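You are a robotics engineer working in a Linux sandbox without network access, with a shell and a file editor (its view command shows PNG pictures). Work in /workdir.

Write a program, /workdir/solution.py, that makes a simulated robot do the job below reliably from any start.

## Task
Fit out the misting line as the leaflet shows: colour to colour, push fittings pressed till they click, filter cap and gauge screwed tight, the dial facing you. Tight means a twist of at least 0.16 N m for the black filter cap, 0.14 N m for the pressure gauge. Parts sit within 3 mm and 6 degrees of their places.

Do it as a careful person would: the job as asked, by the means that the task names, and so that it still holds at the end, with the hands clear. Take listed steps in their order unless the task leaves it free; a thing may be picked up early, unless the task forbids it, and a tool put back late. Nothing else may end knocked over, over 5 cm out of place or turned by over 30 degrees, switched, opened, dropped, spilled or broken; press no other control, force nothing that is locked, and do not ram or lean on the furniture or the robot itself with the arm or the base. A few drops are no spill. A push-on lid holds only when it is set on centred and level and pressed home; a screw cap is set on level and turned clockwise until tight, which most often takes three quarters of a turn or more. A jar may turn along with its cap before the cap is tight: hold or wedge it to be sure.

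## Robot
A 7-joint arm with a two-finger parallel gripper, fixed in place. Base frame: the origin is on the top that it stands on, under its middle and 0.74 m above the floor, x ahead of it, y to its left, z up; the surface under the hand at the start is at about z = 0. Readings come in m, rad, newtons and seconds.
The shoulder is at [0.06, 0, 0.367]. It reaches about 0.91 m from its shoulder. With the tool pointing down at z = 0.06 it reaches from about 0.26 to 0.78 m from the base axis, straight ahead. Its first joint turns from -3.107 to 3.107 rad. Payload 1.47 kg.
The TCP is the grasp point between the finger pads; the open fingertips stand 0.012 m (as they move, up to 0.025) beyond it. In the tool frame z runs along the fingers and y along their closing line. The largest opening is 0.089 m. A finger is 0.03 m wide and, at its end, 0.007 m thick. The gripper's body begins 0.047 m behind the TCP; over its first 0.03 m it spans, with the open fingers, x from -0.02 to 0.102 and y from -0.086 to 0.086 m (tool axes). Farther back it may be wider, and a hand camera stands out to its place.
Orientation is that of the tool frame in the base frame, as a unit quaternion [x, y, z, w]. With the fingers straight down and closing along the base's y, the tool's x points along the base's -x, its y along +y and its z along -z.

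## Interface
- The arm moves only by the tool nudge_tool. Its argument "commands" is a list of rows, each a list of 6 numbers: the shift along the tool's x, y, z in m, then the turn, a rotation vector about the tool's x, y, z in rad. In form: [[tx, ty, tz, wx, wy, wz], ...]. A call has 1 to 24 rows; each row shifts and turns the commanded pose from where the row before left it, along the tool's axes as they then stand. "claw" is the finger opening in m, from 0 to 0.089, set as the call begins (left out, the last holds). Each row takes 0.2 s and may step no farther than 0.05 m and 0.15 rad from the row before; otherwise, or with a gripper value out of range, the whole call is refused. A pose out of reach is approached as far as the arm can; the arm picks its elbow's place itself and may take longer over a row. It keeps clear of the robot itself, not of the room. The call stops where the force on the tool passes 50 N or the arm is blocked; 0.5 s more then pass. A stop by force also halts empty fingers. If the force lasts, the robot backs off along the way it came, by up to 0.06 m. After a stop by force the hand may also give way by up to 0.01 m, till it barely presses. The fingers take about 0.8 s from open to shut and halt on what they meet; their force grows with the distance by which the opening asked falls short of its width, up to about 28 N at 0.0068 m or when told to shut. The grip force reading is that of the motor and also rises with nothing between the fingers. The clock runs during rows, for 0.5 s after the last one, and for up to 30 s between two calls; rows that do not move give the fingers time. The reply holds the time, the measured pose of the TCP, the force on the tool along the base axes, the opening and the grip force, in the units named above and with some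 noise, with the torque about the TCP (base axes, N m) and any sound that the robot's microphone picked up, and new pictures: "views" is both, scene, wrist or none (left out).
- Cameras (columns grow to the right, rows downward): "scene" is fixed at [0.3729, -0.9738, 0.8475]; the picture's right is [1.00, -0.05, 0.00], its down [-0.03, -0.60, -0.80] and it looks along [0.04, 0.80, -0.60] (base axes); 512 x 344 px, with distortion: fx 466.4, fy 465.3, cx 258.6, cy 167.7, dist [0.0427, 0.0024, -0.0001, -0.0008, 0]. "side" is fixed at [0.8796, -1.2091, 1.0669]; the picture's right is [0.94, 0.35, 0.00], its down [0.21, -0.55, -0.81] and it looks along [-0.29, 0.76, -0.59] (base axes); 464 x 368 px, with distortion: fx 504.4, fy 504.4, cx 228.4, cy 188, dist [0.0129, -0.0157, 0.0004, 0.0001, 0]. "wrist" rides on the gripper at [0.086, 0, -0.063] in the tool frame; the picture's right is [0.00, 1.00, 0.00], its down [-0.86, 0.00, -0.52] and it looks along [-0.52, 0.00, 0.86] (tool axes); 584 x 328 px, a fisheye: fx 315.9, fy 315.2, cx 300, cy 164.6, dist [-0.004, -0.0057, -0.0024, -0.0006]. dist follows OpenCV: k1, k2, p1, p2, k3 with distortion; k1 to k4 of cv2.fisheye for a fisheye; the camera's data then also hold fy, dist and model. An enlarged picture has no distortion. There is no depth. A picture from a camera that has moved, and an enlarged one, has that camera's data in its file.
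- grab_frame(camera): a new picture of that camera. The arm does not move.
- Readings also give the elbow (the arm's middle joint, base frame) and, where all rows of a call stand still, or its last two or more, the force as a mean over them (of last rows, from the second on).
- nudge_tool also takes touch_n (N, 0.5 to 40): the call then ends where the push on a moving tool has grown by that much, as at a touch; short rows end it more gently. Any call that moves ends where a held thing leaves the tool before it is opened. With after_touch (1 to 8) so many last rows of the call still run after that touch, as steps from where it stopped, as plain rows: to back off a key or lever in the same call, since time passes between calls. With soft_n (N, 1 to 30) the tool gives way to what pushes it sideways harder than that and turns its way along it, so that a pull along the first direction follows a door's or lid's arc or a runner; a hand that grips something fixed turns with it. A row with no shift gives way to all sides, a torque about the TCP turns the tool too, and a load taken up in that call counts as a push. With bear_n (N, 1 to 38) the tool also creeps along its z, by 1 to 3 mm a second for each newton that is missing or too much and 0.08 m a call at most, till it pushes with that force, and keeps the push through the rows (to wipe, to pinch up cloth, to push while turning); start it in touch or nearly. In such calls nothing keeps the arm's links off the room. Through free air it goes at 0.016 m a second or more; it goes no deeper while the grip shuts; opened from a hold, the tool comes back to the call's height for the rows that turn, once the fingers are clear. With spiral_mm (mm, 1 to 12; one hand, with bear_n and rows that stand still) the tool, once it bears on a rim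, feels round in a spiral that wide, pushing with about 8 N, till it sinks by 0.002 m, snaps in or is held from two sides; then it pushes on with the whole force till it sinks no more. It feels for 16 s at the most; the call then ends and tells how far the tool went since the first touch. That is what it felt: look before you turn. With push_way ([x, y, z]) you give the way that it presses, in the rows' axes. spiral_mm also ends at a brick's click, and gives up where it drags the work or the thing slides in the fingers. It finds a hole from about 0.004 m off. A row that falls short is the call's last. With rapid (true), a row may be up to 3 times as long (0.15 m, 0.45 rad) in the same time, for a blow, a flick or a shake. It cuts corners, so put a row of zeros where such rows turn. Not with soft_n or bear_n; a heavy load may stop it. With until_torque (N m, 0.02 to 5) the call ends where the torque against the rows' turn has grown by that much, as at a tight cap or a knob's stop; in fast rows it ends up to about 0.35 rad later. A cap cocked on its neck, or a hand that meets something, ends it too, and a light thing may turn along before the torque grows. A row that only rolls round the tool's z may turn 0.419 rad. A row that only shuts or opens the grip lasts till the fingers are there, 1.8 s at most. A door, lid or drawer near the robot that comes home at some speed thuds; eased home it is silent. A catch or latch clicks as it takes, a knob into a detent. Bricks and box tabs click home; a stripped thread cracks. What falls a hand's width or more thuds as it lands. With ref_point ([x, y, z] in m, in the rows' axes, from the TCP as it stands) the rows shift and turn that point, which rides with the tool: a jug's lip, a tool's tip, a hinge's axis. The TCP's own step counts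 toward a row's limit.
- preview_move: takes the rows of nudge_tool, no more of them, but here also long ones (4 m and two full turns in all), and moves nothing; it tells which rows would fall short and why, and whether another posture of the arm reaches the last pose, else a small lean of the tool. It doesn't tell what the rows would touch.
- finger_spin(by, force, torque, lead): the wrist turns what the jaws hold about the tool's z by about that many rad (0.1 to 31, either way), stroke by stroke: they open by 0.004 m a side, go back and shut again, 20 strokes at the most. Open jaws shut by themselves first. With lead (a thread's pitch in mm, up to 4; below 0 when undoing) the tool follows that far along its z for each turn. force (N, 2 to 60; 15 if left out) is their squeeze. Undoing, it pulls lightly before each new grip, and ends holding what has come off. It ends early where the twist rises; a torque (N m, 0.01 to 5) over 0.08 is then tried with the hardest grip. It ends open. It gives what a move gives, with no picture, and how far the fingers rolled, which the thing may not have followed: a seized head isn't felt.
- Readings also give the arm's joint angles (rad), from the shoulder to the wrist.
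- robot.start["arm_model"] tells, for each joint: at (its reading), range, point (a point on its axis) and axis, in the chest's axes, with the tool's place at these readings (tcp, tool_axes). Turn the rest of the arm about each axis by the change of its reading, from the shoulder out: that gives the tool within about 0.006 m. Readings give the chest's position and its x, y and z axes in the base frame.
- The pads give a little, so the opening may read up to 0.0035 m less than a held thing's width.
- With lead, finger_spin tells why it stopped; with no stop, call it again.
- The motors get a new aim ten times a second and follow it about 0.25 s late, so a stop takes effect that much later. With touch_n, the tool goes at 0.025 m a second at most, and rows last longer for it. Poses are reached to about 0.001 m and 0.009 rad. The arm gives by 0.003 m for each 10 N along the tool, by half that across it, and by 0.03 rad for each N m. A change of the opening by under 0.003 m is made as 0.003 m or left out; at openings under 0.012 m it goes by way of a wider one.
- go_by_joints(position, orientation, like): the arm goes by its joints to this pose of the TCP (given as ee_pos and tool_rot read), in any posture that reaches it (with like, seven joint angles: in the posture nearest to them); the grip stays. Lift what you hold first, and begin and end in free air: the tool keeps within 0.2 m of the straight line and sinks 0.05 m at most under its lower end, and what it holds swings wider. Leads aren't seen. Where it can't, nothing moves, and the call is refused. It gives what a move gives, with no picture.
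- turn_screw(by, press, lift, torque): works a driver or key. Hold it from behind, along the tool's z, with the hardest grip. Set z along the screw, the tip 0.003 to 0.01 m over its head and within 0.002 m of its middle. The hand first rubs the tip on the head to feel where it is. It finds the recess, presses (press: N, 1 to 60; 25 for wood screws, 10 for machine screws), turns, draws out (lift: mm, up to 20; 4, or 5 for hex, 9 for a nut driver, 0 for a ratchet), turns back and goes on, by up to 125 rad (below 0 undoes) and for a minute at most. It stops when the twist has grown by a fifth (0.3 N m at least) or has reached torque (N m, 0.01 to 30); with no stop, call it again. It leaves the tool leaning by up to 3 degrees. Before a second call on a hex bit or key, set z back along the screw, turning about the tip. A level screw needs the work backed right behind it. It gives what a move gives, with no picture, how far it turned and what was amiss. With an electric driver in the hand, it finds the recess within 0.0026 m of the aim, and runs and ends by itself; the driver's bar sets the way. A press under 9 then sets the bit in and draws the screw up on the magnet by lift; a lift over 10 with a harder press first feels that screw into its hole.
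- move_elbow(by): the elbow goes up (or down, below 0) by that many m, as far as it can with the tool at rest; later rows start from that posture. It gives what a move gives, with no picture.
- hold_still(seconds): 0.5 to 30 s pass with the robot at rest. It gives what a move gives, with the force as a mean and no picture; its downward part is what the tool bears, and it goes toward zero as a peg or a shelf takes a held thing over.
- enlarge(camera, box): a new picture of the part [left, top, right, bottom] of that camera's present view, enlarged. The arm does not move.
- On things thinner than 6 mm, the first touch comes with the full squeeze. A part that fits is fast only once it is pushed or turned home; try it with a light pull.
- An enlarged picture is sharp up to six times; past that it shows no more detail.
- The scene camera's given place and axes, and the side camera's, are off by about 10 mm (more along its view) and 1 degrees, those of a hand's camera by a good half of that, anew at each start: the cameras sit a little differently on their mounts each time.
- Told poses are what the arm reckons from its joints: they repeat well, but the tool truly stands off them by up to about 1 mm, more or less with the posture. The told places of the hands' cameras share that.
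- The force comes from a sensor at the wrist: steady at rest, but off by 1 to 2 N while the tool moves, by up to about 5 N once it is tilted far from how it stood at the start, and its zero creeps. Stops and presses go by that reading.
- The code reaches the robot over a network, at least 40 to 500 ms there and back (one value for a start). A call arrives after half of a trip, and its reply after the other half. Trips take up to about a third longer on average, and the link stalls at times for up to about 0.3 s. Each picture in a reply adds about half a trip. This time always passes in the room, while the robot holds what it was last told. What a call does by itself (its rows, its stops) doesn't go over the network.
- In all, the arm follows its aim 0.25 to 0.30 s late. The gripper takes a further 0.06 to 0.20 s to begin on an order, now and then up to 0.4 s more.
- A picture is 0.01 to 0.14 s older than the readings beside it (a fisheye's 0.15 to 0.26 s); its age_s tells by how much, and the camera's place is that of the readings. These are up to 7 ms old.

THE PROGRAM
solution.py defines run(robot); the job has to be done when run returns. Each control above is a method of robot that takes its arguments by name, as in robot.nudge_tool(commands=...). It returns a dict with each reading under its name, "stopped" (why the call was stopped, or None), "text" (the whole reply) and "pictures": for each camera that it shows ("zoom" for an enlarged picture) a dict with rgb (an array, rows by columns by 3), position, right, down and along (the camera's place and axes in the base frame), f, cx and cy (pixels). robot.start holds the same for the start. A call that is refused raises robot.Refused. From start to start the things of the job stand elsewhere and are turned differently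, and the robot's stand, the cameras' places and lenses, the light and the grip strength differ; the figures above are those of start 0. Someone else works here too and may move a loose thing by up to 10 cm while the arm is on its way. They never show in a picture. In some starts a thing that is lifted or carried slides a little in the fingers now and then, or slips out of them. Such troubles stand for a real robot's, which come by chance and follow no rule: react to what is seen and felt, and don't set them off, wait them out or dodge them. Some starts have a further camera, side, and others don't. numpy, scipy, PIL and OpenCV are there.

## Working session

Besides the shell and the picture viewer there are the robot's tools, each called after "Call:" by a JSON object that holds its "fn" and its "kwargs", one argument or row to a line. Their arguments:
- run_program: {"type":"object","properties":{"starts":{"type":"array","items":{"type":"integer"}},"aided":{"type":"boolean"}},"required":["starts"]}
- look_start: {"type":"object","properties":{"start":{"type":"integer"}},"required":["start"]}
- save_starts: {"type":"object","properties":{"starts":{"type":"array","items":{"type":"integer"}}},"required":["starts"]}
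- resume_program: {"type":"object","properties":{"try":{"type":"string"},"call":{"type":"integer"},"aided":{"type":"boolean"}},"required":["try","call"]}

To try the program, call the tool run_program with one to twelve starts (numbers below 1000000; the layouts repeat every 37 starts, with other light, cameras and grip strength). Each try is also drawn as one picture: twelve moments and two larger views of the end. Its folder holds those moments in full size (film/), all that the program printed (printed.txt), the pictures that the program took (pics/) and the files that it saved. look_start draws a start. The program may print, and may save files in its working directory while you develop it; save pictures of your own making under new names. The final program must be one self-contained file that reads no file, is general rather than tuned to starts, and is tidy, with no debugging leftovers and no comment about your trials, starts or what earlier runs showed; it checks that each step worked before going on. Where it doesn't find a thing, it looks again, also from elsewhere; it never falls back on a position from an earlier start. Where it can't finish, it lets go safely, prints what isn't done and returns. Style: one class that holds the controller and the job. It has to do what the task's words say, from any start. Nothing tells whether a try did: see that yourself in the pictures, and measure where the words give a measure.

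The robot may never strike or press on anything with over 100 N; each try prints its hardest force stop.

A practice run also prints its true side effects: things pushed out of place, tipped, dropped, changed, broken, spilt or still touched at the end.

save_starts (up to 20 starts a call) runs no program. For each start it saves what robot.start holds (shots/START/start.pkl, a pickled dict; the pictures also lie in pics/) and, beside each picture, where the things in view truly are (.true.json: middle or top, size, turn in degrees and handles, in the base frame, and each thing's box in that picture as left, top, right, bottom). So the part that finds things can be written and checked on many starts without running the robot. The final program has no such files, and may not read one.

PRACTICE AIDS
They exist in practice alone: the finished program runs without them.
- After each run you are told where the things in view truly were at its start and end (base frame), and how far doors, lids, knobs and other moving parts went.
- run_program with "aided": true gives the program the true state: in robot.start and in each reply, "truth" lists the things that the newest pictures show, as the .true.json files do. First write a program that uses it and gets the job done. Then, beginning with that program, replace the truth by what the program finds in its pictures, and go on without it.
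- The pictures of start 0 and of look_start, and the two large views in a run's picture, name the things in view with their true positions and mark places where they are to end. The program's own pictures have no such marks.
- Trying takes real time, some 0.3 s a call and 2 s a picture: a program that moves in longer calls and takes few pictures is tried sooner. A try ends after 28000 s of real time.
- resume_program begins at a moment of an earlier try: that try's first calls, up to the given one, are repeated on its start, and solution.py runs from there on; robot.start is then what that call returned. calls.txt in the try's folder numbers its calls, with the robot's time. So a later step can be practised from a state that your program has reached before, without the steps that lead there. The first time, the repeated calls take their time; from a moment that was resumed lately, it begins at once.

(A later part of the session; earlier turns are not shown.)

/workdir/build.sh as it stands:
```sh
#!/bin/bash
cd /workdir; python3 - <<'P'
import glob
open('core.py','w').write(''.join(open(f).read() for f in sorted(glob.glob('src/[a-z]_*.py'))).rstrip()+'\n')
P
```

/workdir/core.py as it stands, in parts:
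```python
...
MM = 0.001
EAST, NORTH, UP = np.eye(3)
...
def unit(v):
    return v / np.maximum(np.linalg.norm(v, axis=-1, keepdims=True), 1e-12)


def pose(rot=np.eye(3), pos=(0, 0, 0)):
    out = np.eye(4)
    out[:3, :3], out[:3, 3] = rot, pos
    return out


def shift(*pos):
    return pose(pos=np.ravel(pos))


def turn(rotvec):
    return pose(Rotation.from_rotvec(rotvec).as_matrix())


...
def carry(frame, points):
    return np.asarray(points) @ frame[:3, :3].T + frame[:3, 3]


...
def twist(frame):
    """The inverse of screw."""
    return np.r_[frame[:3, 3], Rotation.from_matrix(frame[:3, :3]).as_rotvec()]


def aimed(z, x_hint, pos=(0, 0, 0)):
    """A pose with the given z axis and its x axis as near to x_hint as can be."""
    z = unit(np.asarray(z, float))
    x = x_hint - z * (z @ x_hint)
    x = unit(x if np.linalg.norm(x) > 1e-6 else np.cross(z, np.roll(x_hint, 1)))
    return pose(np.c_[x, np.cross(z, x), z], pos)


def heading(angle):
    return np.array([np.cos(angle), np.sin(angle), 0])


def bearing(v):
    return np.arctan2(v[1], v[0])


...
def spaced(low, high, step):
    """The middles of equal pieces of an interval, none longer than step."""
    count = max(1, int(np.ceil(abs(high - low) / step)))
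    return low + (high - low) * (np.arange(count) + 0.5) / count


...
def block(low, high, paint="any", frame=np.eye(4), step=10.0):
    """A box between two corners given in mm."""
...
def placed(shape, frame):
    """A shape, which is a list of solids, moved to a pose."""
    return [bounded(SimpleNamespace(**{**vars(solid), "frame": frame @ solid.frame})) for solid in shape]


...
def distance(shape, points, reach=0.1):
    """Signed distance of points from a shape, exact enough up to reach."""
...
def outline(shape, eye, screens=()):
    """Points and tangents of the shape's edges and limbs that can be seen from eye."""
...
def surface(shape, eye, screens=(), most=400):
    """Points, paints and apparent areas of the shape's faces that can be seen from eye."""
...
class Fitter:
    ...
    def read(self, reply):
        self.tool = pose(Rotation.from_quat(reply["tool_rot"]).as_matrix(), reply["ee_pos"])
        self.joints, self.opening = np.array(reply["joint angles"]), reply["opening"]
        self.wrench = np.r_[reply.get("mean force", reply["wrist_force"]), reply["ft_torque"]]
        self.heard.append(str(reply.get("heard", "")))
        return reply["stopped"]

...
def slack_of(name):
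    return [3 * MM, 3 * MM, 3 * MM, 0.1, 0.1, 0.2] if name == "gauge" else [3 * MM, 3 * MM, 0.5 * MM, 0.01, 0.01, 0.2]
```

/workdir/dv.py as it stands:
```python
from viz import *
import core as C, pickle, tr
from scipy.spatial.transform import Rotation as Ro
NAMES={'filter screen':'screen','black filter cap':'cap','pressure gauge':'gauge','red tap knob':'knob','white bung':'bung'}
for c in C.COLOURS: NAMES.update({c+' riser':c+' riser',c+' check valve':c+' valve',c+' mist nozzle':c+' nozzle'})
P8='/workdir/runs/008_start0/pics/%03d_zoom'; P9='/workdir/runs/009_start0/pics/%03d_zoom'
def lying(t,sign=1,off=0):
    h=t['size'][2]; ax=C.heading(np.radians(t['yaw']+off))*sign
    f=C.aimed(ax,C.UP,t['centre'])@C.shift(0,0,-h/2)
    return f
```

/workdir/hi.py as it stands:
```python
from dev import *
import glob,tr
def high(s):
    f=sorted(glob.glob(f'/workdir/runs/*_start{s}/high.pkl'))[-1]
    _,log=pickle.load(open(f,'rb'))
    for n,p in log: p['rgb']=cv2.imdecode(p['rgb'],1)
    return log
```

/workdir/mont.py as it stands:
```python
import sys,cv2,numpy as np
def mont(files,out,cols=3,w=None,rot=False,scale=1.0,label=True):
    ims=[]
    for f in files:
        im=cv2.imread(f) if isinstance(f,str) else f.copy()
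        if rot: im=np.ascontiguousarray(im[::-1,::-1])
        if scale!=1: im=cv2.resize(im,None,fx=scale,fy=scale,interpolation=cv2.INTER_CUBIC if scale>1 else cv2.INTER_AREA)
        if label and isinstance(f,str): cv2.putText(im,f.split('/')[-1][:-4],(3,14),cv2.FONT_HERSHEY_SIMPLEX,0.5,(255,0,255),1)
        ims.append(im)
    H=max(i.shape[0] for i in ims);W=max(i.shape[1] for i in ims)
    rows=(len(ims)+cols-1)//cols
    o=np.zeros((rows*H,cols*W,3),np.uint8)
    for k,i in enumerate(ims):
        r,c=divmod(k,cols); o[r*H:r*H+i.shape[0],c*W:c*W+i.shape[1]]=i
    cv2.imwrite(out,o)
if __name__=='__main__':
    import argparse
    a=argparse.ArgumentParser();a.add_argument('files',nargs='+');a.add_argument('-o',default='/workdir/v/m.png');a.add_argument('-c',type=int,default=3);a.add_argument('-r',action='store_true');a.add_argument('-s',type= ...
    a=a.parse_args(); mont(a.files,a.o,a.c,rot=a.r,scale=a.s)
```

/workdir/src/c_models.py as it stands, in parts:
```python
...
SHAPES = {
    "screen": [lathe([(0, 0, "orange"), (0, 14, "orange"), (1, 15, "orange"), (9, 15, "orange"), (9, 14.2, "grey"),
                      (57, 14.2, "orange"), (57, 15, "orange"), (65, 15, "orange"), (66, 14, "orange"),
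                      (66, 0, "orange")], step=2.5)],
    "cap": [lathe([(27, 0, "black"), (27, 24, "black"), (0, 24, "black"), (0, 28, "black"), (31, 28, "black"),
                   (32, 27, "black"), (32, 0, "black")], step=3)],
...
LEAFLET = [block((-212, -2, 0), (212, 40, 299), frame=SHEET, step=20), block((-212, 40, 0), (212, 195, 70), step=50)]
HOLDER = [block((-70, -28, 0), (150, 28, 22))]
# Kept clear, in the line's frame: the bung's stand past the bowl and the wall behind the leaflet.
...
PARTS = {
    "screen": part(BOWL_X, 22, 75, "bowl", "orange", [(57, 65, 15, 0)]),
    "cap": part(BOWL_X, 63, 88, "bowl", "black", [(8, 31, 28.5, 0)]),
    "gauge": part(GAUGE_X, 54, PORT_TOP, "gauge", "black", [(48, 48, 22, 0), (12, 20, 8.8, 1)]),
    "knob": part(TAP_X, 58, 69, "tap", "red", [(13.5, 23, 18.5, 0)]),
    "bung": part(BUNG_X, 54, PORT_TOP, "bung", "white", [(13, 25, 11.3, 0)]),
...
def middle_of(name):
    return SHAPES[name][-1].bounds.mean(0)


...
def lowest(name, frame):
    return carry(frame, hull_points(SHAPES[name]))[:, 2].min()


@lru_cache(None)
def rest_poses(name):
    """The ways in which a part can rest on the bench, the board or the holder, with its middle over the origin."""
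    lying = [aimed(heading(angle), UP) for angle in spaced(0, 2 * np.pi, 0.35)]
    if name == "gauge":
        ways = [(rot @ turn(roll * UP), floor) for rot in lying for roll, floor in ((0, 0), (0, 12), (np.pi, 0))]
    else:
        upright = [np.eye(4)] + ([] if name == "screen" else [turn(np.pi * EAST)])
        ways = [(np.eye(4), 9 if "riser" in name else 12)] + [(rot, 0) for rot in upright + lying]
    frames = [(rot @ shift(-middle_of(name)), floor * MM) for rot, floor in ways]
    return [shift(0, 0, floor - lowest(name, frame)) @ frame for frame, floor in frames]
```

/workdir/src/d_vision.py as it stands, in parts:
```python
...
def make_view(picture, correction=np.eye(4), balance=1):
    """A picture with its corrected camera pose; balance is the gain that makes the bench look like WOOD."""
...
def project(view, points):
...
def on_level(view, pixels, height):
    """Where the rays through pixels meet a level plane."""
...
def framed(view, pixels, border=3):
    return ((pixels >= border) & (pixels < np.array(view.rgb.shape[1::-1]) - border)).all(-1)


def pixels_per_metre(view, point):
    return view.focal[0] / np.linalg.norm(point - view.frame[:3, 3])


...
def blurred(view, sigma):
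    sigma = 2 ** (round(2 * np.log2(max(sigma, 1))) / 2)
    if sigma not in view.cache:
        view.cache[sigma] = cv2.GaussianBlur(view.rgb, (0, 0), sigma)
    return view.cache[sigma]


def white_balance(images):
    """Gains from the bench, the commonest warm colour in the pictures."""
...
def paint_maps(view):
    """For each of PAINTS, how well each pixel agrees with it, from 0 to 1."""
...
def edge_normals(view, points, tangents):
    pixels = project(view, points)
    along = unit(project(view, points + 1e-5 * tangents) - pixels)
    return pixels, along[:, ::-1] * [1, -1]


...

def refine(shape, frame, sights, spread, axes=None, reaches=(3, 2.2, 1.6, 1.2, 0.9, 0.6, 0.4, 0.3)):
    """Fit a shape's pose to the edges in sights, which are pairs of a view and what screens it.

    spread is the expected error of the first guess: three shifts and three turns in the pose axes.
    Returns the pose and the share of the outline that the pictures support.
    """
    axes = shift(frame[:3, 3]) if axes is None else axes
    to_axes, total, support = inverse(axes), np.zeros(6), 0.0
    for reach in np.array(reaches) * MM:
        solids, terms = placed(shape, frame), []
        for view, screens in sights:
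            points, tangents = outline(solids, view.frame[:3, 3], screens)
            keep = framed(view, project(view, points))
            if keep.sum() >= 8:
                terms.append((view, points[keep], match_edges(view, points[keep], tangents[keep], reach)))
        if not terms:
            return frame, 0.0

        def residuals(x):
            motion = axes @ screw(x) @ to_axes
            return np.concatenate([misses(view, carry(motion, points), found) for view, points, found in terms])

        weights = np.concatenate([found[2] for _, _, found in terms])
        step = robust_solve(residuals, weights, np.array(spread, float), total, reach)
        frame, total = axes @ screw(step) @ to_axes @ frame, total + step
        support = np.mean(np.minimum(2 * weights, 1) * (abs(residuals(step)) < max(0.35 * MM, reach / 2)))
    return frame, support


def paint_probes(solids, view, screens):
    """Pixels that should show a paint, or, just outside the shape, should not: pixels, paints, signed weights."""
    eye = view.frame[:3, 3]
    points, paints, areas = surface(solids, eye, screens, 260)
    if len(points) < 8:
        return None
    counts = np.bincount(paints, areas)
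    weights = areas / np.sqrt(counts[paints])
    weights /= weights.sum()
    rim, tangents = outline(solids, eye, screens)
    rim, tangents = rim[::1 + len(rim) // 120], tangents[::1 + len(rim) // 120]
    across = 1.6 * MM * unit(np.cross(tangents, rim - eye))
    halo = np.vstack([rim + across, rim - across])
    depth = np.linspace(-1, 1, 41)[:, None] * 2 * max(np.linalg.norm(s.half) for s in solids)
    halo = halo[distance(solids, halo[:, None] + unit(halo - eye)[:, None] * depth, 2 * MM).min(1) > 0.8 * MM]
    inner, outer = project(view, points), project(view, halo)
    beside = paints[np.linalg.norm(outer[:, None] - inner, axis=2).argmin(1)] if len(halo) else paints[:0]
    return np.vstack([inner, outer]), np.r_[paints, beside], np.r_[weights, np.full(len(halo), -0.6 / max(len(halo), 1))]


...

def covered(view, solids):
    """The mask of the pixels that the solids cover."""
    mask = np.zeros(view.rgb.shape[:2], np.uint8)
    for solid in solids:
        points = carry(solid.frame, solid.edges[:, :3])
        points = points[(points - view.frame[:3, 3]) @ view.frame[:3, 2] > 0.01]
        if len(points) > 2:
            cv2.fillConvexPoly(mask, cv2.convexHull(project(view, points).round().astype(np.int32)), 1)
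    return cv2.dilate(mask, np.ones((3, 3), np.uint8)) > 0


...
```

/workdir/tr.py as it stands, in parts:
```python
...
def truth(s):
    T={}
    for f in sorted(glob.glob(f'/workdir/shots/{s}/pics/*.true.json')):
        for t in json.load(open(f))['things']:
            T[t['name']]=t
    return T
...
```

```bash
cd /workdir && python3 -c "
import pickle,core as C;print(C.twist(pickle.load(open('cal2.pkl','rb'))[0])*1000)"; grep -v "go_by\|nudge\|> route\|travel" runs/015_start0/log.txt | cut -c1-120 | tail -n +14 | head -150; ls runs/015_start0/pics | head -40
```

```text
[ 2.72875495 -0.86174693  0.68900351  4.92115759  3.81372958  1.07583815]
    fit blue port m0.91 p1.00 s0.83 [393.7   3.5  -0. ] [0. 0. 1.]
    fit yellow port m0.91 p0.92 s0.91 [393.9   3.5  -0. ] [0. 0. 1.]
    fit green port m0.90 p1.00 s0.80 [394.1   3.6  -0. ] [0. 0. 1.]
> look_at 0.26 0.0
< look_at 3.5s (robot 3.5s)
  #22 enlarge [183, 48, 413, 278]
    fit bowl port m0.90 p1.00 s0.81 [400.7  -1.4  -0. ] [0. 0. 1.]
    fit tap port m0.85 p0.97 s0.74 [401.   -1.4  -0. ] [0. 0. 1.]
    fit gauge port m0.81 p0.91 s0.73 [401.4  -1.5  -0. ] [0. 0. 1.]
> look_at 0.3 0.6
< look_at 5.6s (robot 5.6s)
  #29 enlarge [200, 64, 399, 263]
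    fit gauge port m0.85 p0.93 s0.78 [402.5   4.7  -0. ] [0. 0. 1.]
    fit blue port m0.89 p1.00 s0.80 [402.9   4.5  -0. ] [0. 0. 1.]
    fit yellow port m0.90 p0.97 s0.84 [403.2   4.2  -0. ] [0. 0. 1.]
> look_at 0.3 0.6
  #32 enlarge [199, 63, 398, 262]
    fit yellow port m0.92 p0.98 s0.86 [401.5   6.1  -0. ] [0. 0. 1.]
    fit green port m0.90 p0.98 s0.82 [401.9   6.   -0. ] [0. 0. 1.]
    fit bung port m0.67 p0.66 s0.68 [402.2   5.7  -0. ] [0. 0. 1.]
> look_at 0.3 0.6
< look_at 3.5s (robot 3.5s)
  #37 enlarge [201, 64, 401, 264]
    fit bowl port m0.65 p0.54 s0.78 [394.3  -1.3  -0. ] [0. 0. 1.]
    fit tap port m0.37 p0.49 s0.28 [393.1   4.9  -0. ] [0. 0. 1.]
    fit gauge port m0.44 p0.59 s0.32 [393.    1.9  -0. ] [0. 0. 1.]
> look_at 0.3 0.5
  #40 enlarge [200, 64, 400, 264]
    fit gauge port m0.31 p0.45 s0.22 [396.    4.7  -0. ] [0. 0. 1.]
    fit blue port m0.38 p0.49 s0.29 [395.1   4.6  -0. ] [0. 0. 1.]
    fit yellow port m0.43 p0.22 s0.82 [394.3   0.2  -0. ] [0. 0. 1.]
> look_at 0.5 0.0
  #44 enlarge [240, 104, 360, 224]
    fit blue port m0.91 p1.00 s0.82 [394.7  -1.8  -0. ] [0. 0. 1.]
    fit yellow port m0.94 p0.95 s0.93 [394.9  -1.6  -0. ] [0. 0. 1.]
    fit green port m0.90 p1.00 s0.81 [395.1  -1.6  -0. ] [0. 0. 1.]
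< calibrate 27.9s (robot 26.9s)
> search
> look_at 0.5
> scan
  #48 grab_frame 
> identify
  #49 enlarge [226, 176, 311, 261]
    fit screen m0.80 p0.76 s0.84 [322.9 161.9   0. ] [-0.     0.004  1.   ]
> identify
  #50 enlarge [344, 141, 427, 224]
    fit cap m0.70 p0.87 s0.56 [311.3 346.8  -0.1] [ 0.002 -0.001  1.   ]
    fit gauge m0.26 p0.45 s0.15 [272.  354.3  20.9] [ 0.986 -0.166  0.004]
> identify
  #51 enlarge [288, 242, 369, 323]
    fit knob m0.83 p0.94 s0.73 [453.  230.2  -0.1] [0.001 0.    1.   ]
> identify
  #52 enlarge [272, 169, 358, 255]
    fit bung m0.75 p0.96 s0.59 [332.2 231.   11.9] [-0.  0.  1.]
> identify
  #53 enlarge [222, 248, 302, 328]
    fit blue riser m0.77 p0.78 s0.77 [444.2 129.1   9. ] [-0.007  0.006  1.   ]
    fit blue valve m0.34 p0.50 s0.23 [449.7 130.8  -0. ] [-0.002 -0.002  1.   ]
    fit blue nozzle m0.40 p0.47 s0.34 [460.9 121.3  31. ] [ 0.002 -0.    -1.   ]
> identify
  #54 enlarge [43, 248, 123, 328]
    fit blue riser m0.17 p0.28 s0.11 [ 388.8 -277.5    9. ] [ 0.905  0.425 -0.001]
    fit blue valve m0.69 p0.75 s0.64 [ 419.7 -226.    12.8] [ 0.563 -0.826  0.01 ]
    fit blue nozzle m0.28 p0.42 s0.18 [ 430.8 -260.8    9. ] [ 0.495  0.869 -0.001]
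> identify
  #55 enlarge [208, 248, 288, 328]
    fit yellow riser m0.56 p0.38 s0.83 [480.8  94.7   9. ] [-0.007  0.006  1.   ]
    fit yellow valve m0.24 p0.22 s0.27 [521.5  94.7  13. ] [-0.585 -0.811 -0.001]
    fit yellow nozzle m0.28 p0.26 s0.30 [519.8  82.7   9. ] [-0.458 -0.889  0.001]
> identify
> identify
  #56 enlarge [131, 202, 211, 282]
    fit yellow riser m0.14 p0.13 s0.14 [335.2  24.3  -0.1] [-0.016 -0.01   1.   ]
    fit yellow valve m0.24 p0.27 s0.23 [335.4  12.3  13. ] [ 0.472 -0.882  0.001]
    fit yellow nozzle m0.27 p0.30 s0.24 [347.9 -24.6   8.9] [-0.284  0.959  0.   ]
< scan 15.9s (robot 9.1s)
> look_at 0.5
< look_at 3.3s (robot 3.2s)
> scan
  #60 grab_frame 
> identify
  #61 enlarge [74, 71, 154, 151]
    fit cap m0.30 p0.61 s0.15 [339.3  31.2  27.9] [-0.257 -0.966  0.003]
    fit gauge m0.67 p0.85 s0.53 [348.9 -17.7  20.5] [-0.537  0.843  0.001]
> identify
  #62 enlarge [227, 191, 311, 275]
    fit green riser m0.45 p0.54 s0.37 [ 560.  -218.4  114. ] [-0.021  0.003 -1.   ]
    fit green valve m0.87 p0.81 s0.93 [ 538.1 -252.4   12.9] [ 0.384  0.923 -0.   ]
    fit green nozzle m0.41 p0.53 s0.31 [ 532.8 -231.1    9. ] [ 0.905 -0.425 -0.001]
> identify
  #63 enlarge [278, 64, 363, 149]
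    fit green riser m0.32 p0.60 s0.17 [653.2 -72.2  -0.1] [ 0.009 -0.006  1.   ]
    fit green valve m0.29 p0.36 s0.23 [643.5 -66.5  13. ] [0.881 0.474 0.001]
    fit green nozzle m0.87 p0.92 s0.82 [668.9 -66.8   9. ] [-0.481  0.877  0.001]
> identify
> identify
  #64 enlarge [263, 122, 350, 209]
    fit yellow riser m0.56 p0.69 s0.45 [ 623.7 -139.    -0. ] [ 0.002 -0.     1.   ]
    fit yellow valve m0.86 p0.84 s0.88 [ 643.9 -146.    13.1] [-0.984  0.179  0.002]
    fit yellow nozzle m0.50 p0.68 s0.37 [ 624.2 -145.8   31. ] [ 0.  0. -1.]
> identify
  #65 enlarge [297, 26, 379, 108]
    fit yellow riser m0.30 p0.53 s0.17 [691.2 -19.2  94. ] [ 0.    -0.001 -1.   ]
    fit yellow valve m0.28 p0.33 s0.23 [695.2  18.3  13. ] [ 0.576 -0.817 -0.   ]
    fit yellow nozzle m0.81 p0.83 s0.79 [695.2   0.9   9. ] [0.987 0.16  0.001]
> identify
  #66 enlarge [236, 74, 322, 160]
    fit blue riser m0.49 p0.81 s0.30 [598.7 -67.4  74. ] [ 0.005 -0.001 -1.   ]
    fit blue valve m0.31 p0.35 s0.27 [591.3 -42.1  13. ] [ 0.134 -0.991 -0.001]
    fit blue nozzle m0.87 p0.86 s0.87 [606.6 -58.6   9.1] [-0.995 -0.102 -0.002]
< scan 12.8s (robot 7.2s)
> look_at 0.5
> scan
  #69 grab_frame 
> identify
  #70 enlarge [291, 31, 374, 114]
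    fit green riser m0.89 p0.94 s0.86 [407.1 164.5   9. ] [ 0.002 -0.     1.   ]
    fit green valve m0.35 p0.43 s0.28 [420.5 194.8  13. ] [-0.979 -0.205  0.001]
    fit green nozzle m0.41 p0.55 s0.30 [390.2 192.8   8.9] [0.904 0.427 0.003]
> look_at 0.5
> look_at 0.5
> scan
  #74 grab_frame 
> look_at 0.5
> scan
  #78 grab_frame 
> look_at 0.35
< look_at 3.1s (robot 3.0s)
> scan
  #82 grab_frame 
> look_at 0.35
< look_at 3.4s (robot 3.3s)
> scan
  #86 grab_frame 
> identify
  #87 enlarge [13, 51, 102, 140]
    fit cap m0.24 p0.58 s0.10 [324.3   2.4  28. ] [0.27  0.963 0.002]
    fit gauge m0.71 p0.86 s0.59 [349.4 -17.9  20.8] [-0.52   0.854 -0.01 ]
> identify
  #88 enlarge [195, 202, 316, 323]
    fit green riser m0.34 p0.42 s0.27 [ 564.8 -209.2  114. ] [-0.009  0.004 -1.   ]
    fit green valve m0.86 p0.80 s0.92 [ 538.5 -252.4   12.8] [ 0.384  0.923 -0.001]
    fit green nozzle m0.37 p0.53 s0.26 [ 532.6 -232.3    9. ] [ 0.91  -0.414 -0.001]
< scan 4.7s (robot 2.5s)
> look_at 0.35
> scan
  #91 grab_frame 
> look_at 0.35
> look_at 0.35
> scan
000_scene.json
000_scene.png
000_side.json
000_side.png
000_wrist.json
000_wrist.png
007_wrist.json
007_wrist.png
010_wrist.json
010_wrist.png
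014_wrist.json
014_wrist.png
020_zoom.json
020_zoom.png
026_zoom.json
026_zoom.png
035_zoom.json
035_zoom.png
038_zoom.json
038_zoom.png
044_zoom.json
044_zoom.png
048_zoom.json
048_zoom.png
053_zoom.json
053_zoom.png
057_wrist.json
057_wrist.png
058_zoom.json
058_zoom.png
059_zoom.json
059_zoom.png
061_zoom.json
061_zoom.png
062_zoom.json
062_zoom.png
063_zoom.json
063_zoom.png
064_zoom.json
064_zoom.png
```

```bash
cd /workdir && ls runs/015_start0/pics | grep png | tr '\n' ' '; python3 mont.py -o v/a.png -c 3 runs/015_start0/fit_0037* runs/015_start0/fit_0040_*blue* runs/015_start0/fit_0040_*yellow* runs/015_start0/fit_0055*riser*
```

```text
000_scene.png 000_side.png 000_wrist.png 007_wrist.png 010_wrist.png 014_wrist.png 020_zoom.png 026_zoom.png 035_zoom.png 038_zoom.png 044_zoom.png 048_zoom.png 053_zoom.png 057_wrist.png 058_zoom.png 059_zoom.png 061_zoom.png 062_zoom.png 063_zoom.png 064_zoom.png 065_zoom.png 066_zoom.png 072_wrist.png 073_zoom.png 074_zoom.png 075_zoom.png 076_zoom.png 077_zoom.png 078_zoom.png 083_wrist.png 084_zoom.png 089_wrist.png 093_wrist.png 098_wrist.png 103_wrist.png 104_zoom.png 105_zoom.png 109_wrist.png 113_wrist.png 114_zoom.png 115_zoom.png 120_wrist.png 
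```

View /workdir/v/a.png

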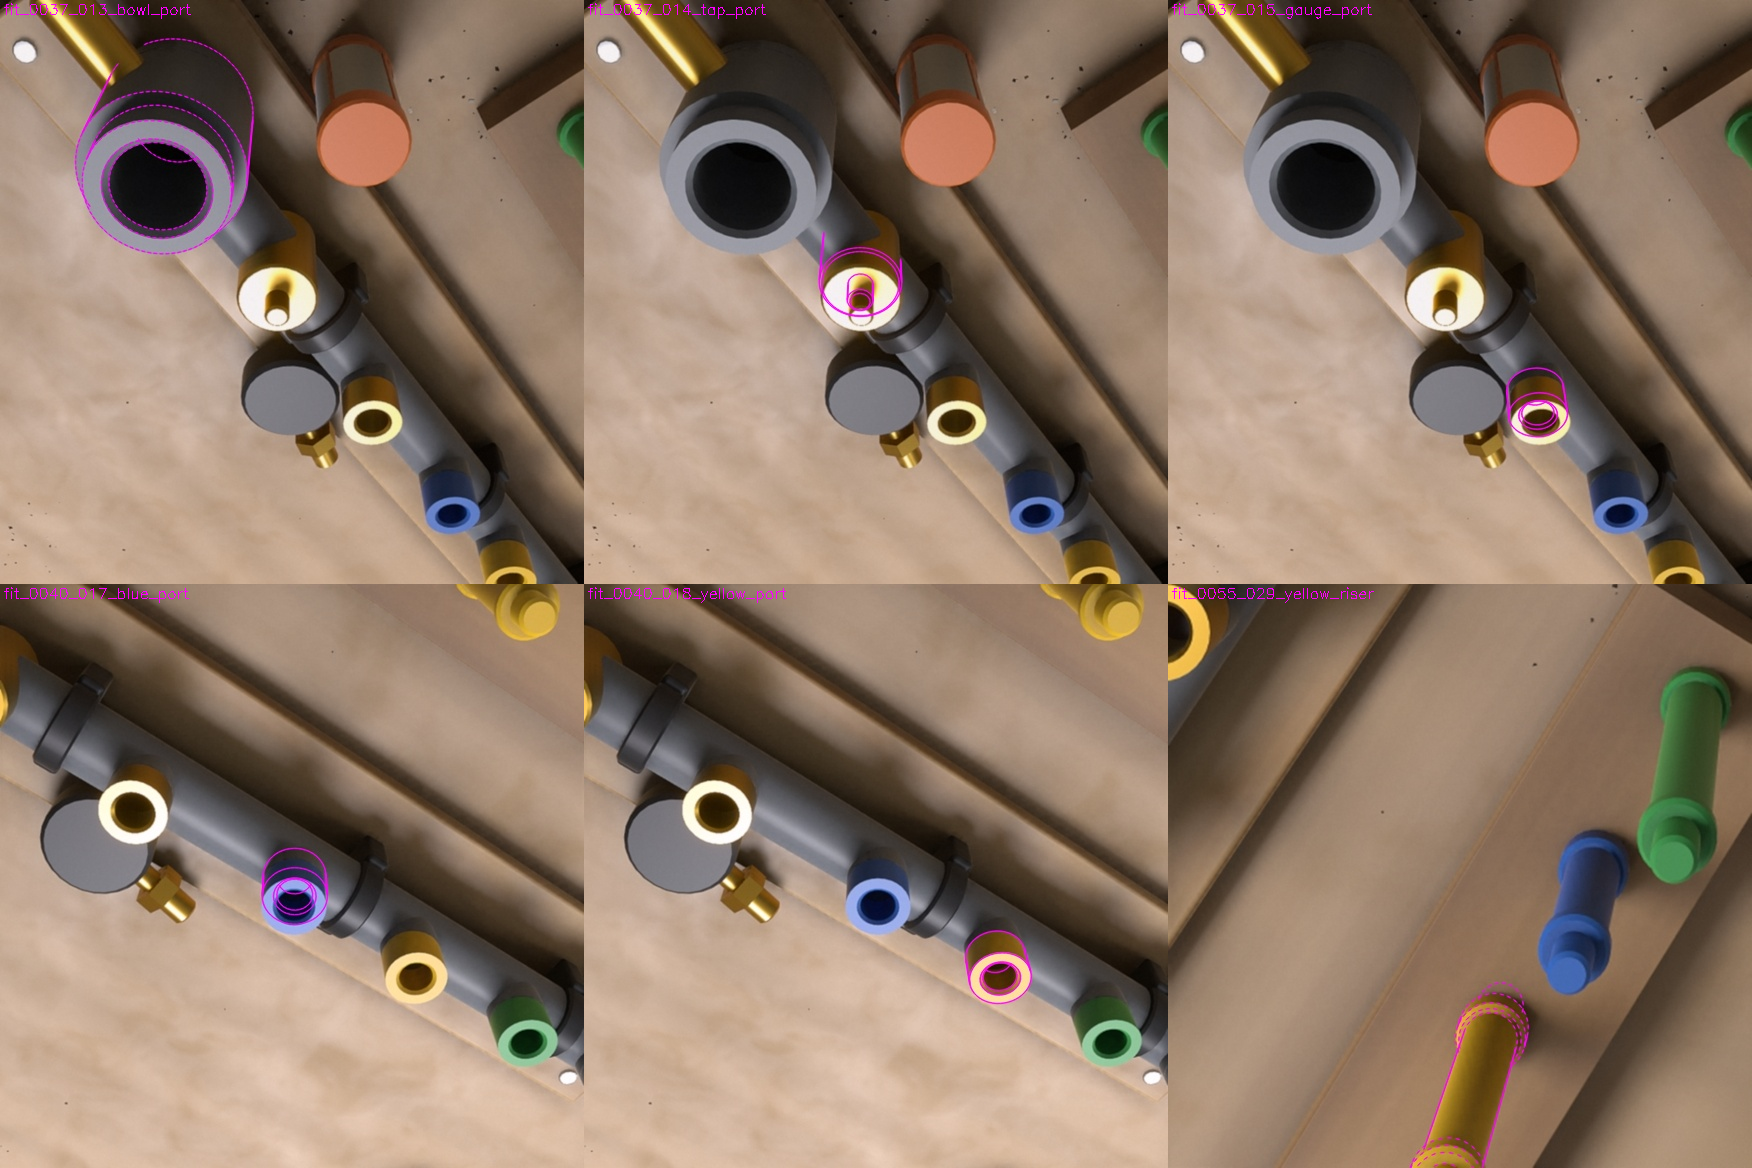

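```bash
cd /workdir && python3 - <<'P'
s=open('src/d_vision.py').read()
a=s.index('def paint_probes'); b=s.index('def covered')
s=s[:a]+'''def edge_maps(view, sigma):
    """For each of eight directions, how clearly each pixel lies on an edge that faces that way, from 0 to 1."""
    sigma = 2 ** (round(2 * np.log2(max(sigma, 1))) / 2)
    if ("edges", sigma) not in view.cache:
        dx, dy = (cv2.Sobel(blurred(view, sigma), -1, 1 - k, k, scale=0.3 * sigma) for k in (0, 1))
        even, odd = (dx * dx - dy * dy).sum(2), (2 * dx * dy).sum(2)
        maps = np.array([np.maximum(even * np.cos(a) + odd * np.sin(a), 0) for a in np.arange(8) * np.pi / 4], np.float32)
        view.cache["edges", sigma] = maps / (np.hypot(even, odd) + 25 ** 2)
    return view.cache["edges", sigma]


def probes_of(solids, view, screens):
    """What a picture should show of solids: pixels, map numbers and signed weights, for paints and for edges."""
    eye = view.frame[:3, 3]
    points, paints, areas = surface(solids, eye, screens, 260)
    rim, tangents = outline(solids, eye, screens)
    if min(len(points), len(rim)) < 8:
        return None
    weights = areas / np.sqrt(np.bincount(paints, areas)[paints])
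    rim, tangents = rim[::1 + len(rim) // 120], tangents[::1 + len(rim) // 120]
    across = 1.6 * MM * unit(np.cross(tangents, rim - eye))
    halo = np.vstack([rim + across, rim - across])
    depth = np.linspace(-1, 1, 41)[:, None] * 2 * max(np.linalg.norm(s.half) for s in solids)
    halo = halo[distance(solids, halo[:, None] + unit(halo - eye)[:, None] * depth, 2 * MM).min(1) > 0.8 * MM]
    inner, outer = project(view, points), project(view, halo)
    beside = paints[np.linalg.norm(outer[:, None] - inner, axis=2).argmin(1)] if len(halo) else paints[:0]
    pixels, normals = edge_normals(view, rim, tangents)
    return SimpleNamespace(
        paints=(np.vstack([inner, outer]), np.r_[paints, beside],
                np.r_[weights / weights.sum(), np.full(len(halo), -0.6 / max(len(halo), 1))]),
        edges=(pixels, np.round(bearing(normals.T) * 8 / np.pi).astype(int) % 8, np.full(len(rim), 1 / len(rim))))


def probe_scores(view, maps, probes, slides=np.zeros((1, 2))):
    """How well the maps agree with the probes when these are slid by each of slides."""
    pixels, numbers, weights = probes
    at = np.round(pixels + slides[:, None]).astype(int)
    seen = framed(view, at, 0)
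    at = at * seen[..., None]
    return (maps[numbers, at[..., 1], at[..., 0]] * seen) @ weights


def slide_search(shape, frame, view, screens, radius):
    """Slide a guessed pose across the picture, by up to radius, to where paints and edges agree best."""
    probes = probes_of(placed(shape, frame), view, screens)
    if probes is None:
        return -1.0, np.zeros(2)
    scale, best, coarse = pixels_per_metre(view, frame[:3, 3]), np.zeros(2), max(radius / 14, MM)
    for span, pitch in ((radius, coarse), (coarse, 0.3 * MM)):
        steps = np.arange(-(span // pitch), span // pitch + 1) * pitch * scale
        slides = best + np.stack(np.meshgrid(steps, steps), -1).reshape(-1, 2)
        scores = (0.4 * probe_scores(view, paint_maps(view), probes.paints, slides)
                  + 0.6 * probe_scores(view, edge_maps(view, max(pitch, 0.8 * MM) / 2 * scale), probes.edges, slides))
        best = slides[np.argmax(scores - 1e-5 * np.linalg.norm(slides - best, axis=1))]
    return scores.max(), best


def best_fit(shape, guesses, view, screens, radius, spread, axes=None):
    """The best of guessed poses once slid across the picture and refined, with its merit from 0 to 1.

    Without axes the shape rests on something and slides level; with them it slides across the line of sight.
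    """
    middle, tries = shape[-1].bounds.mean(0), []
    for guess in guesses:
        score, slide = slide_search(shape, guess, view, screens, radius)
        point = carry(guess, middle)
        if axes is None:
            move = on_level(view, project(view, point) + slide, point[2]) - point
        else:
            move = view.frame[:3, :2] @ (slide / view.focal) * ((point - view.frame[:3, 3]) @ view.frame[:3, 2])
        tries.append((score, shift(move) @ guess))
    tries.sort(key=lambda entry: -entry[0])
    best = SimpleNamespace(merit=0.0, frame=guesses[0])
    for score, guess in tries[:4]:
        if score > max(0.1, tries[0][0] - 0.15):
            pivot = pose(np.eye(3) if axes is None else axes[:3, :3], carry(guess, middle))
            frame, support = refine(shape, guess, [(view, screens)], spread, pivot)
            probes = probes_of(placed(shape, frame), view, screens)
            paint = max(0, probe_scores(view, paint_maps(view), probes.paints)[0]) if probes else 0
            merit = np.sqrt(support * (0.2 + 0.8 * paint))
            if merit > best.merit:
                best = SimpleNamespace(merit=merit, frame=frame, paint=paint, support=support)
    return best


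'''+s[b:]
s=s.replace("reaches=(3, 2.2, 1.6, 1.2, 0.9, 0.6, 0.4, 0.3)","reaches=(2.2, 1.6, 1.2, 0.9, 0.6, 0.4, 0.3)")
open('src/d_vision.py','w').write(s)
s=open('src/c_models.py').read()
a=s.index('@lru_cache(None)\ndef rest_poses')
s=s[:a]+'''@lru_cache(None)
def rest_poses(name, floor):
    """The ways in which a part can rest on a floor, with its middle over the origin."""
    turns = [aimed(heading(angle), UP) for angle in spaced(0, 2 * np.pi, 0.35)]
    if name == "gauge":
        turns += [rot @ turn(np.pi * UP) for rot in turns]
    else:
        turns += [np.eye(4)] + ([] if name == "screen" else [turn(np.pi * EAST)])
    frames = [rot @ shift(-middle_of(name)) for rot in turns]
    frames = [shift(0, 0, floor - lowest(name, frame)) @ frame for frame in frames]
    return frames + ([shift(0, 0, HOLDER_FLOOR)] if "riser" in name else [])


'''
s=s.replace("HOLDER = [block((-70, -28, 0), (150, 28, 22))]","HOLDER, HOLDER_FLOOR = [block((-70, -28, 0), (150, 28, 22))], 9 * MM")
open('src/c_models.py','w').write(s)
P
./build.sh
cat > t11.py <<'P'
from dv import *
from hi import high
import time,sys
ims=[]
for s in map(int,sys.argv[1:]):
    H=high(s);W=[p for n,p in H if n=='wide'];bal=C.white_balance([w['rgb'].astype(float) for w in W]);T=tr.truth(s)
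    out=[]
    for n,p in H:
        if n not in NAMES: continue
        v=C.make_view(p,np.eye(4),bal); name=NAMES[n]; c=np.array(T[n]['centre'])+[.004,-.005,0]
        res=[]
        for cand,P in C.PARTS.items():
            if P.paint!=C.PARTS[name].paint: continue
            G=C.rest_poses(cand,0)
            pix=C.project(v,c)
            G=[C.shift(C.on_level(v,pix,m[2])-m)@g for g in G for m in [C.carry(g,C.middle_of(cand))]]
            f=C.best_fit(C.SHAPES[cand],G,v,[],0.025,C.slack_of(cand)); res.append((f.merit,cand,f))
        res.sort(key=lambda r:-r[0]); f=res[0][2]
        out.append('%s%s %.2f/%.2f z%.0f'%('' if res[0][1]==name else 'BAD ',name[:1]+name[-4:],res[0][0],res[1][0] if len(res)>1 else 0,f.frame[2,2]))
    print(s,'; '.join(out))
P
python3 t11.py 0 1 2 3 4 5 & python3 t11.py 6 7 8 9 10 11; wait
```

```text
0 sreen 0.66/0.00 z1; ccap 0.79/0.29 z1; bbung 0.82/0.00 z1; gauge 0.63/0.36 z0; kknob 0.86/0.00 z1; biser 0.89/0.68 z1; yiser 0.92/0.72 z1; giser 0.89/0.51 z1; bzzle 0.82/0.38 z0; yzzle 0.84/0.37 z-0; gzzle 0.79/0.34 z0; balve 0.90/0.57 z-0; yalve 0.86/0.46 z-0; galve 0.86/0.45 z0
1 sreen 0.83/0.00 z1; ccap 0.69/0.34 z1; kknob 0.81/0.00 z1; gauge 0.69/0.39 z-0; bbung 0.75/0.00 z1; biser 0.89/0.72 z1; yiser 0.91/0.72 z1; giser 0.90/0.54 z1; yalve 0.84/0.46 z0; bzzle 0.83/0.40 z-0; yzzle 0.77/0.51 z0; balve 0.89/0.39 z0; galve 0.84/0.41 z-0; gzzle 0.85/0.37 z-0
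2 sreen 0.79/0.00 z1; kknob 0.89/0.00 z1; bbung 0.64/0.00 z1; biser 0.88/0.51 z1; yiser 0.90/0.61 z1; giser 0.88/0.45 z1; yalve 0.69/0.46 z-0; galve 0.80/0.50 z-0; yzzle 0.84/0.40 z-0; ccap 0.63/0.32 z1; gauge 0.86/0.38 z-0; balve 0.85/0.58 z-0; bzzle 0.91/0.38 z0; gzzle 0.83/0.43 z-0
3 sreen 0.67/0.00 z1; kknob 0.89/0.00 z1; bbung 0.65/0.00 z1; gauge 0.70/0.38 z-0; biser 0.84/0.52 z1; yiser 0.87/0.63 z1; giser 0.88/0.45 z1; balve 0.91/0.42 z-0; yalve 0.88/0.48 z-0; galve 0.87/0.42 z-0; ccap 0.71/0.32 z1; bzzle 0.92/0.45 z-0; yzzle 0.90/0.55 z0; gzzle 0.82/0.38 z-0
4 ccap 0.61/0.37 z1; kknob 0.83/0.00 z1; bbung 0.73/0.00 z1; gauge 0.83/0.37 z-0; biser 0.90/0.56 z1; yiser 0.93/0.71 z1; giser 0.91/0.54 z1; balve 0.78/0.46 z0; yalve 0.79/0.43 z0; galve 0.75/0.46 z-0; sreen 0.75/0.00 z1; bzzle 0.84/0.39 z0; yzzle 0.67/0.34 z0; gzzle 0.80/0.45 z0
5 sreen 0.79/0.00 z1; ccap 0.69/0.32 z1; kknob 0.85/0.00 z1; yalve 0.81/0.41 z0; gauge 0.79/0.41 z-0; bbung 0.75/0.00 z1; biser 0.85/0.47 z1; yiser 0.91/0.72 z1; giser 0.86/0.41 z1; balve 0.83/0.46 z0; yzzle 0.77/0.33 z-0; galve 0.90/0.56 z0; bzzle 0.90/0.40 z0; gzzle 0.83/0.36 z0
6 sreen 0.87/0.00 z1; ccap 0.82/0.35 z1; gauge 0.60/0.46 z-0; kknob 0.90/0.00 z1; bbung 0.73/0.00 z1; biser 0.93/0.73 z1; yiser 0.89/0.69 z1; giser 0.91/0.52 z1; balve 0.82/0.43 z0; yalve 0.83/0.45 z0; galve 0.86/0.50 z-0; bzzle 0.84/0.43 z0; yzzle 0.87/0.42 z0; gzzle 0.83/0.41 z-0
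7 sreen 0.76/0.00 z1; ccap 0.69/0.30 z1; kknob 0.91/0.00 z1; bbung 0.84/0.00 z1; gauge 0.47/0.36 z-0; biser 0.90/0.70 z1; yiser 0.89/0.70 z1; giser 0.92/0.51 z1; balve 0.92/0.42 z0; galve 0.84/0.39 z0; bzzle 0.83/0.47 z0; gzzle 0.82/0.37 z-0; yalve 0.86/0.40 z-0; yzzle 0.91/0.48 z-0
8 ccap 0.69/0.33 z1; kknob 0.90/0.00 z1; bbung 0.83/0.00 z1; sreen 0.89/0.00 z1; gauge 0.79/0.43 z-0; biser 0.91/0.65 z1; yiser 0.89/0.72 z1; giser 0.93/0.49 z1; balve 0.86/0.46 z0; bzzle 0.73/0.37 z0; gzzle 0.82/0.38 z-0; yalve 0.87/0.58 z-0; galve 0.87/0.50 z0; yzzle 0.81/0.50 z-0
9 sreen 0.82/0.00 z1; ccap 0.75/0.33 z1; bbung 0.79/0.00 z1; gauge 0.71/0.38 z0; kknob 0.88/0.00 z1; biser 0.86/0.65 z1; yiser 0.88/0.61 z1; giser 0.89/0.41 z1; galve 0.83/0.44 z-0; gzzle 0.79/0.34 z0; balve 0.86/0.55 z0; yalve 0.88/0.48 z0; bzzle 0.88/0.42 z0; yzzle 0.84/0.40 z-0
10 sreen 0.82/0.00 z1; ccap 0.77/0.34 z1; kknob 0.84/0.00 z1; bbung 0.83/0.00 z1; gauge 0.89/0.41 z-0; biser 0.86/0.58 z1; yiser 0.92/0.74 z1; giser 0.88/0.47 z1; bzzle 0.79/0.34 z-0; yzzle 0.78/0.37 z0; balve 0.88/0.50 z0; yalve 0.85/0.41 z0; galve 0.87/0.56 z0; gzzle 0.87/0.35 z-0
11 ccap 0.60/0.34 z1; kknob 0.65/0.00 z1; bbung 0.75/0.00 z1; sreen 0.78/0.00 z1; biser 0.83/0.66 z1; yiser 0.88/0.66 z1; giser 0.88/0.50 z1; galve 0.60/0.40 z0; bzzle 0.80/0.45 z-0; gauge 0.57/0.40 z-0; balve 0.64/0.36 z-0; yalve 0.74/0.57 z0; yzzle 0.77/0.41 z-0; gzzle 0.72/0.40 z0
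```

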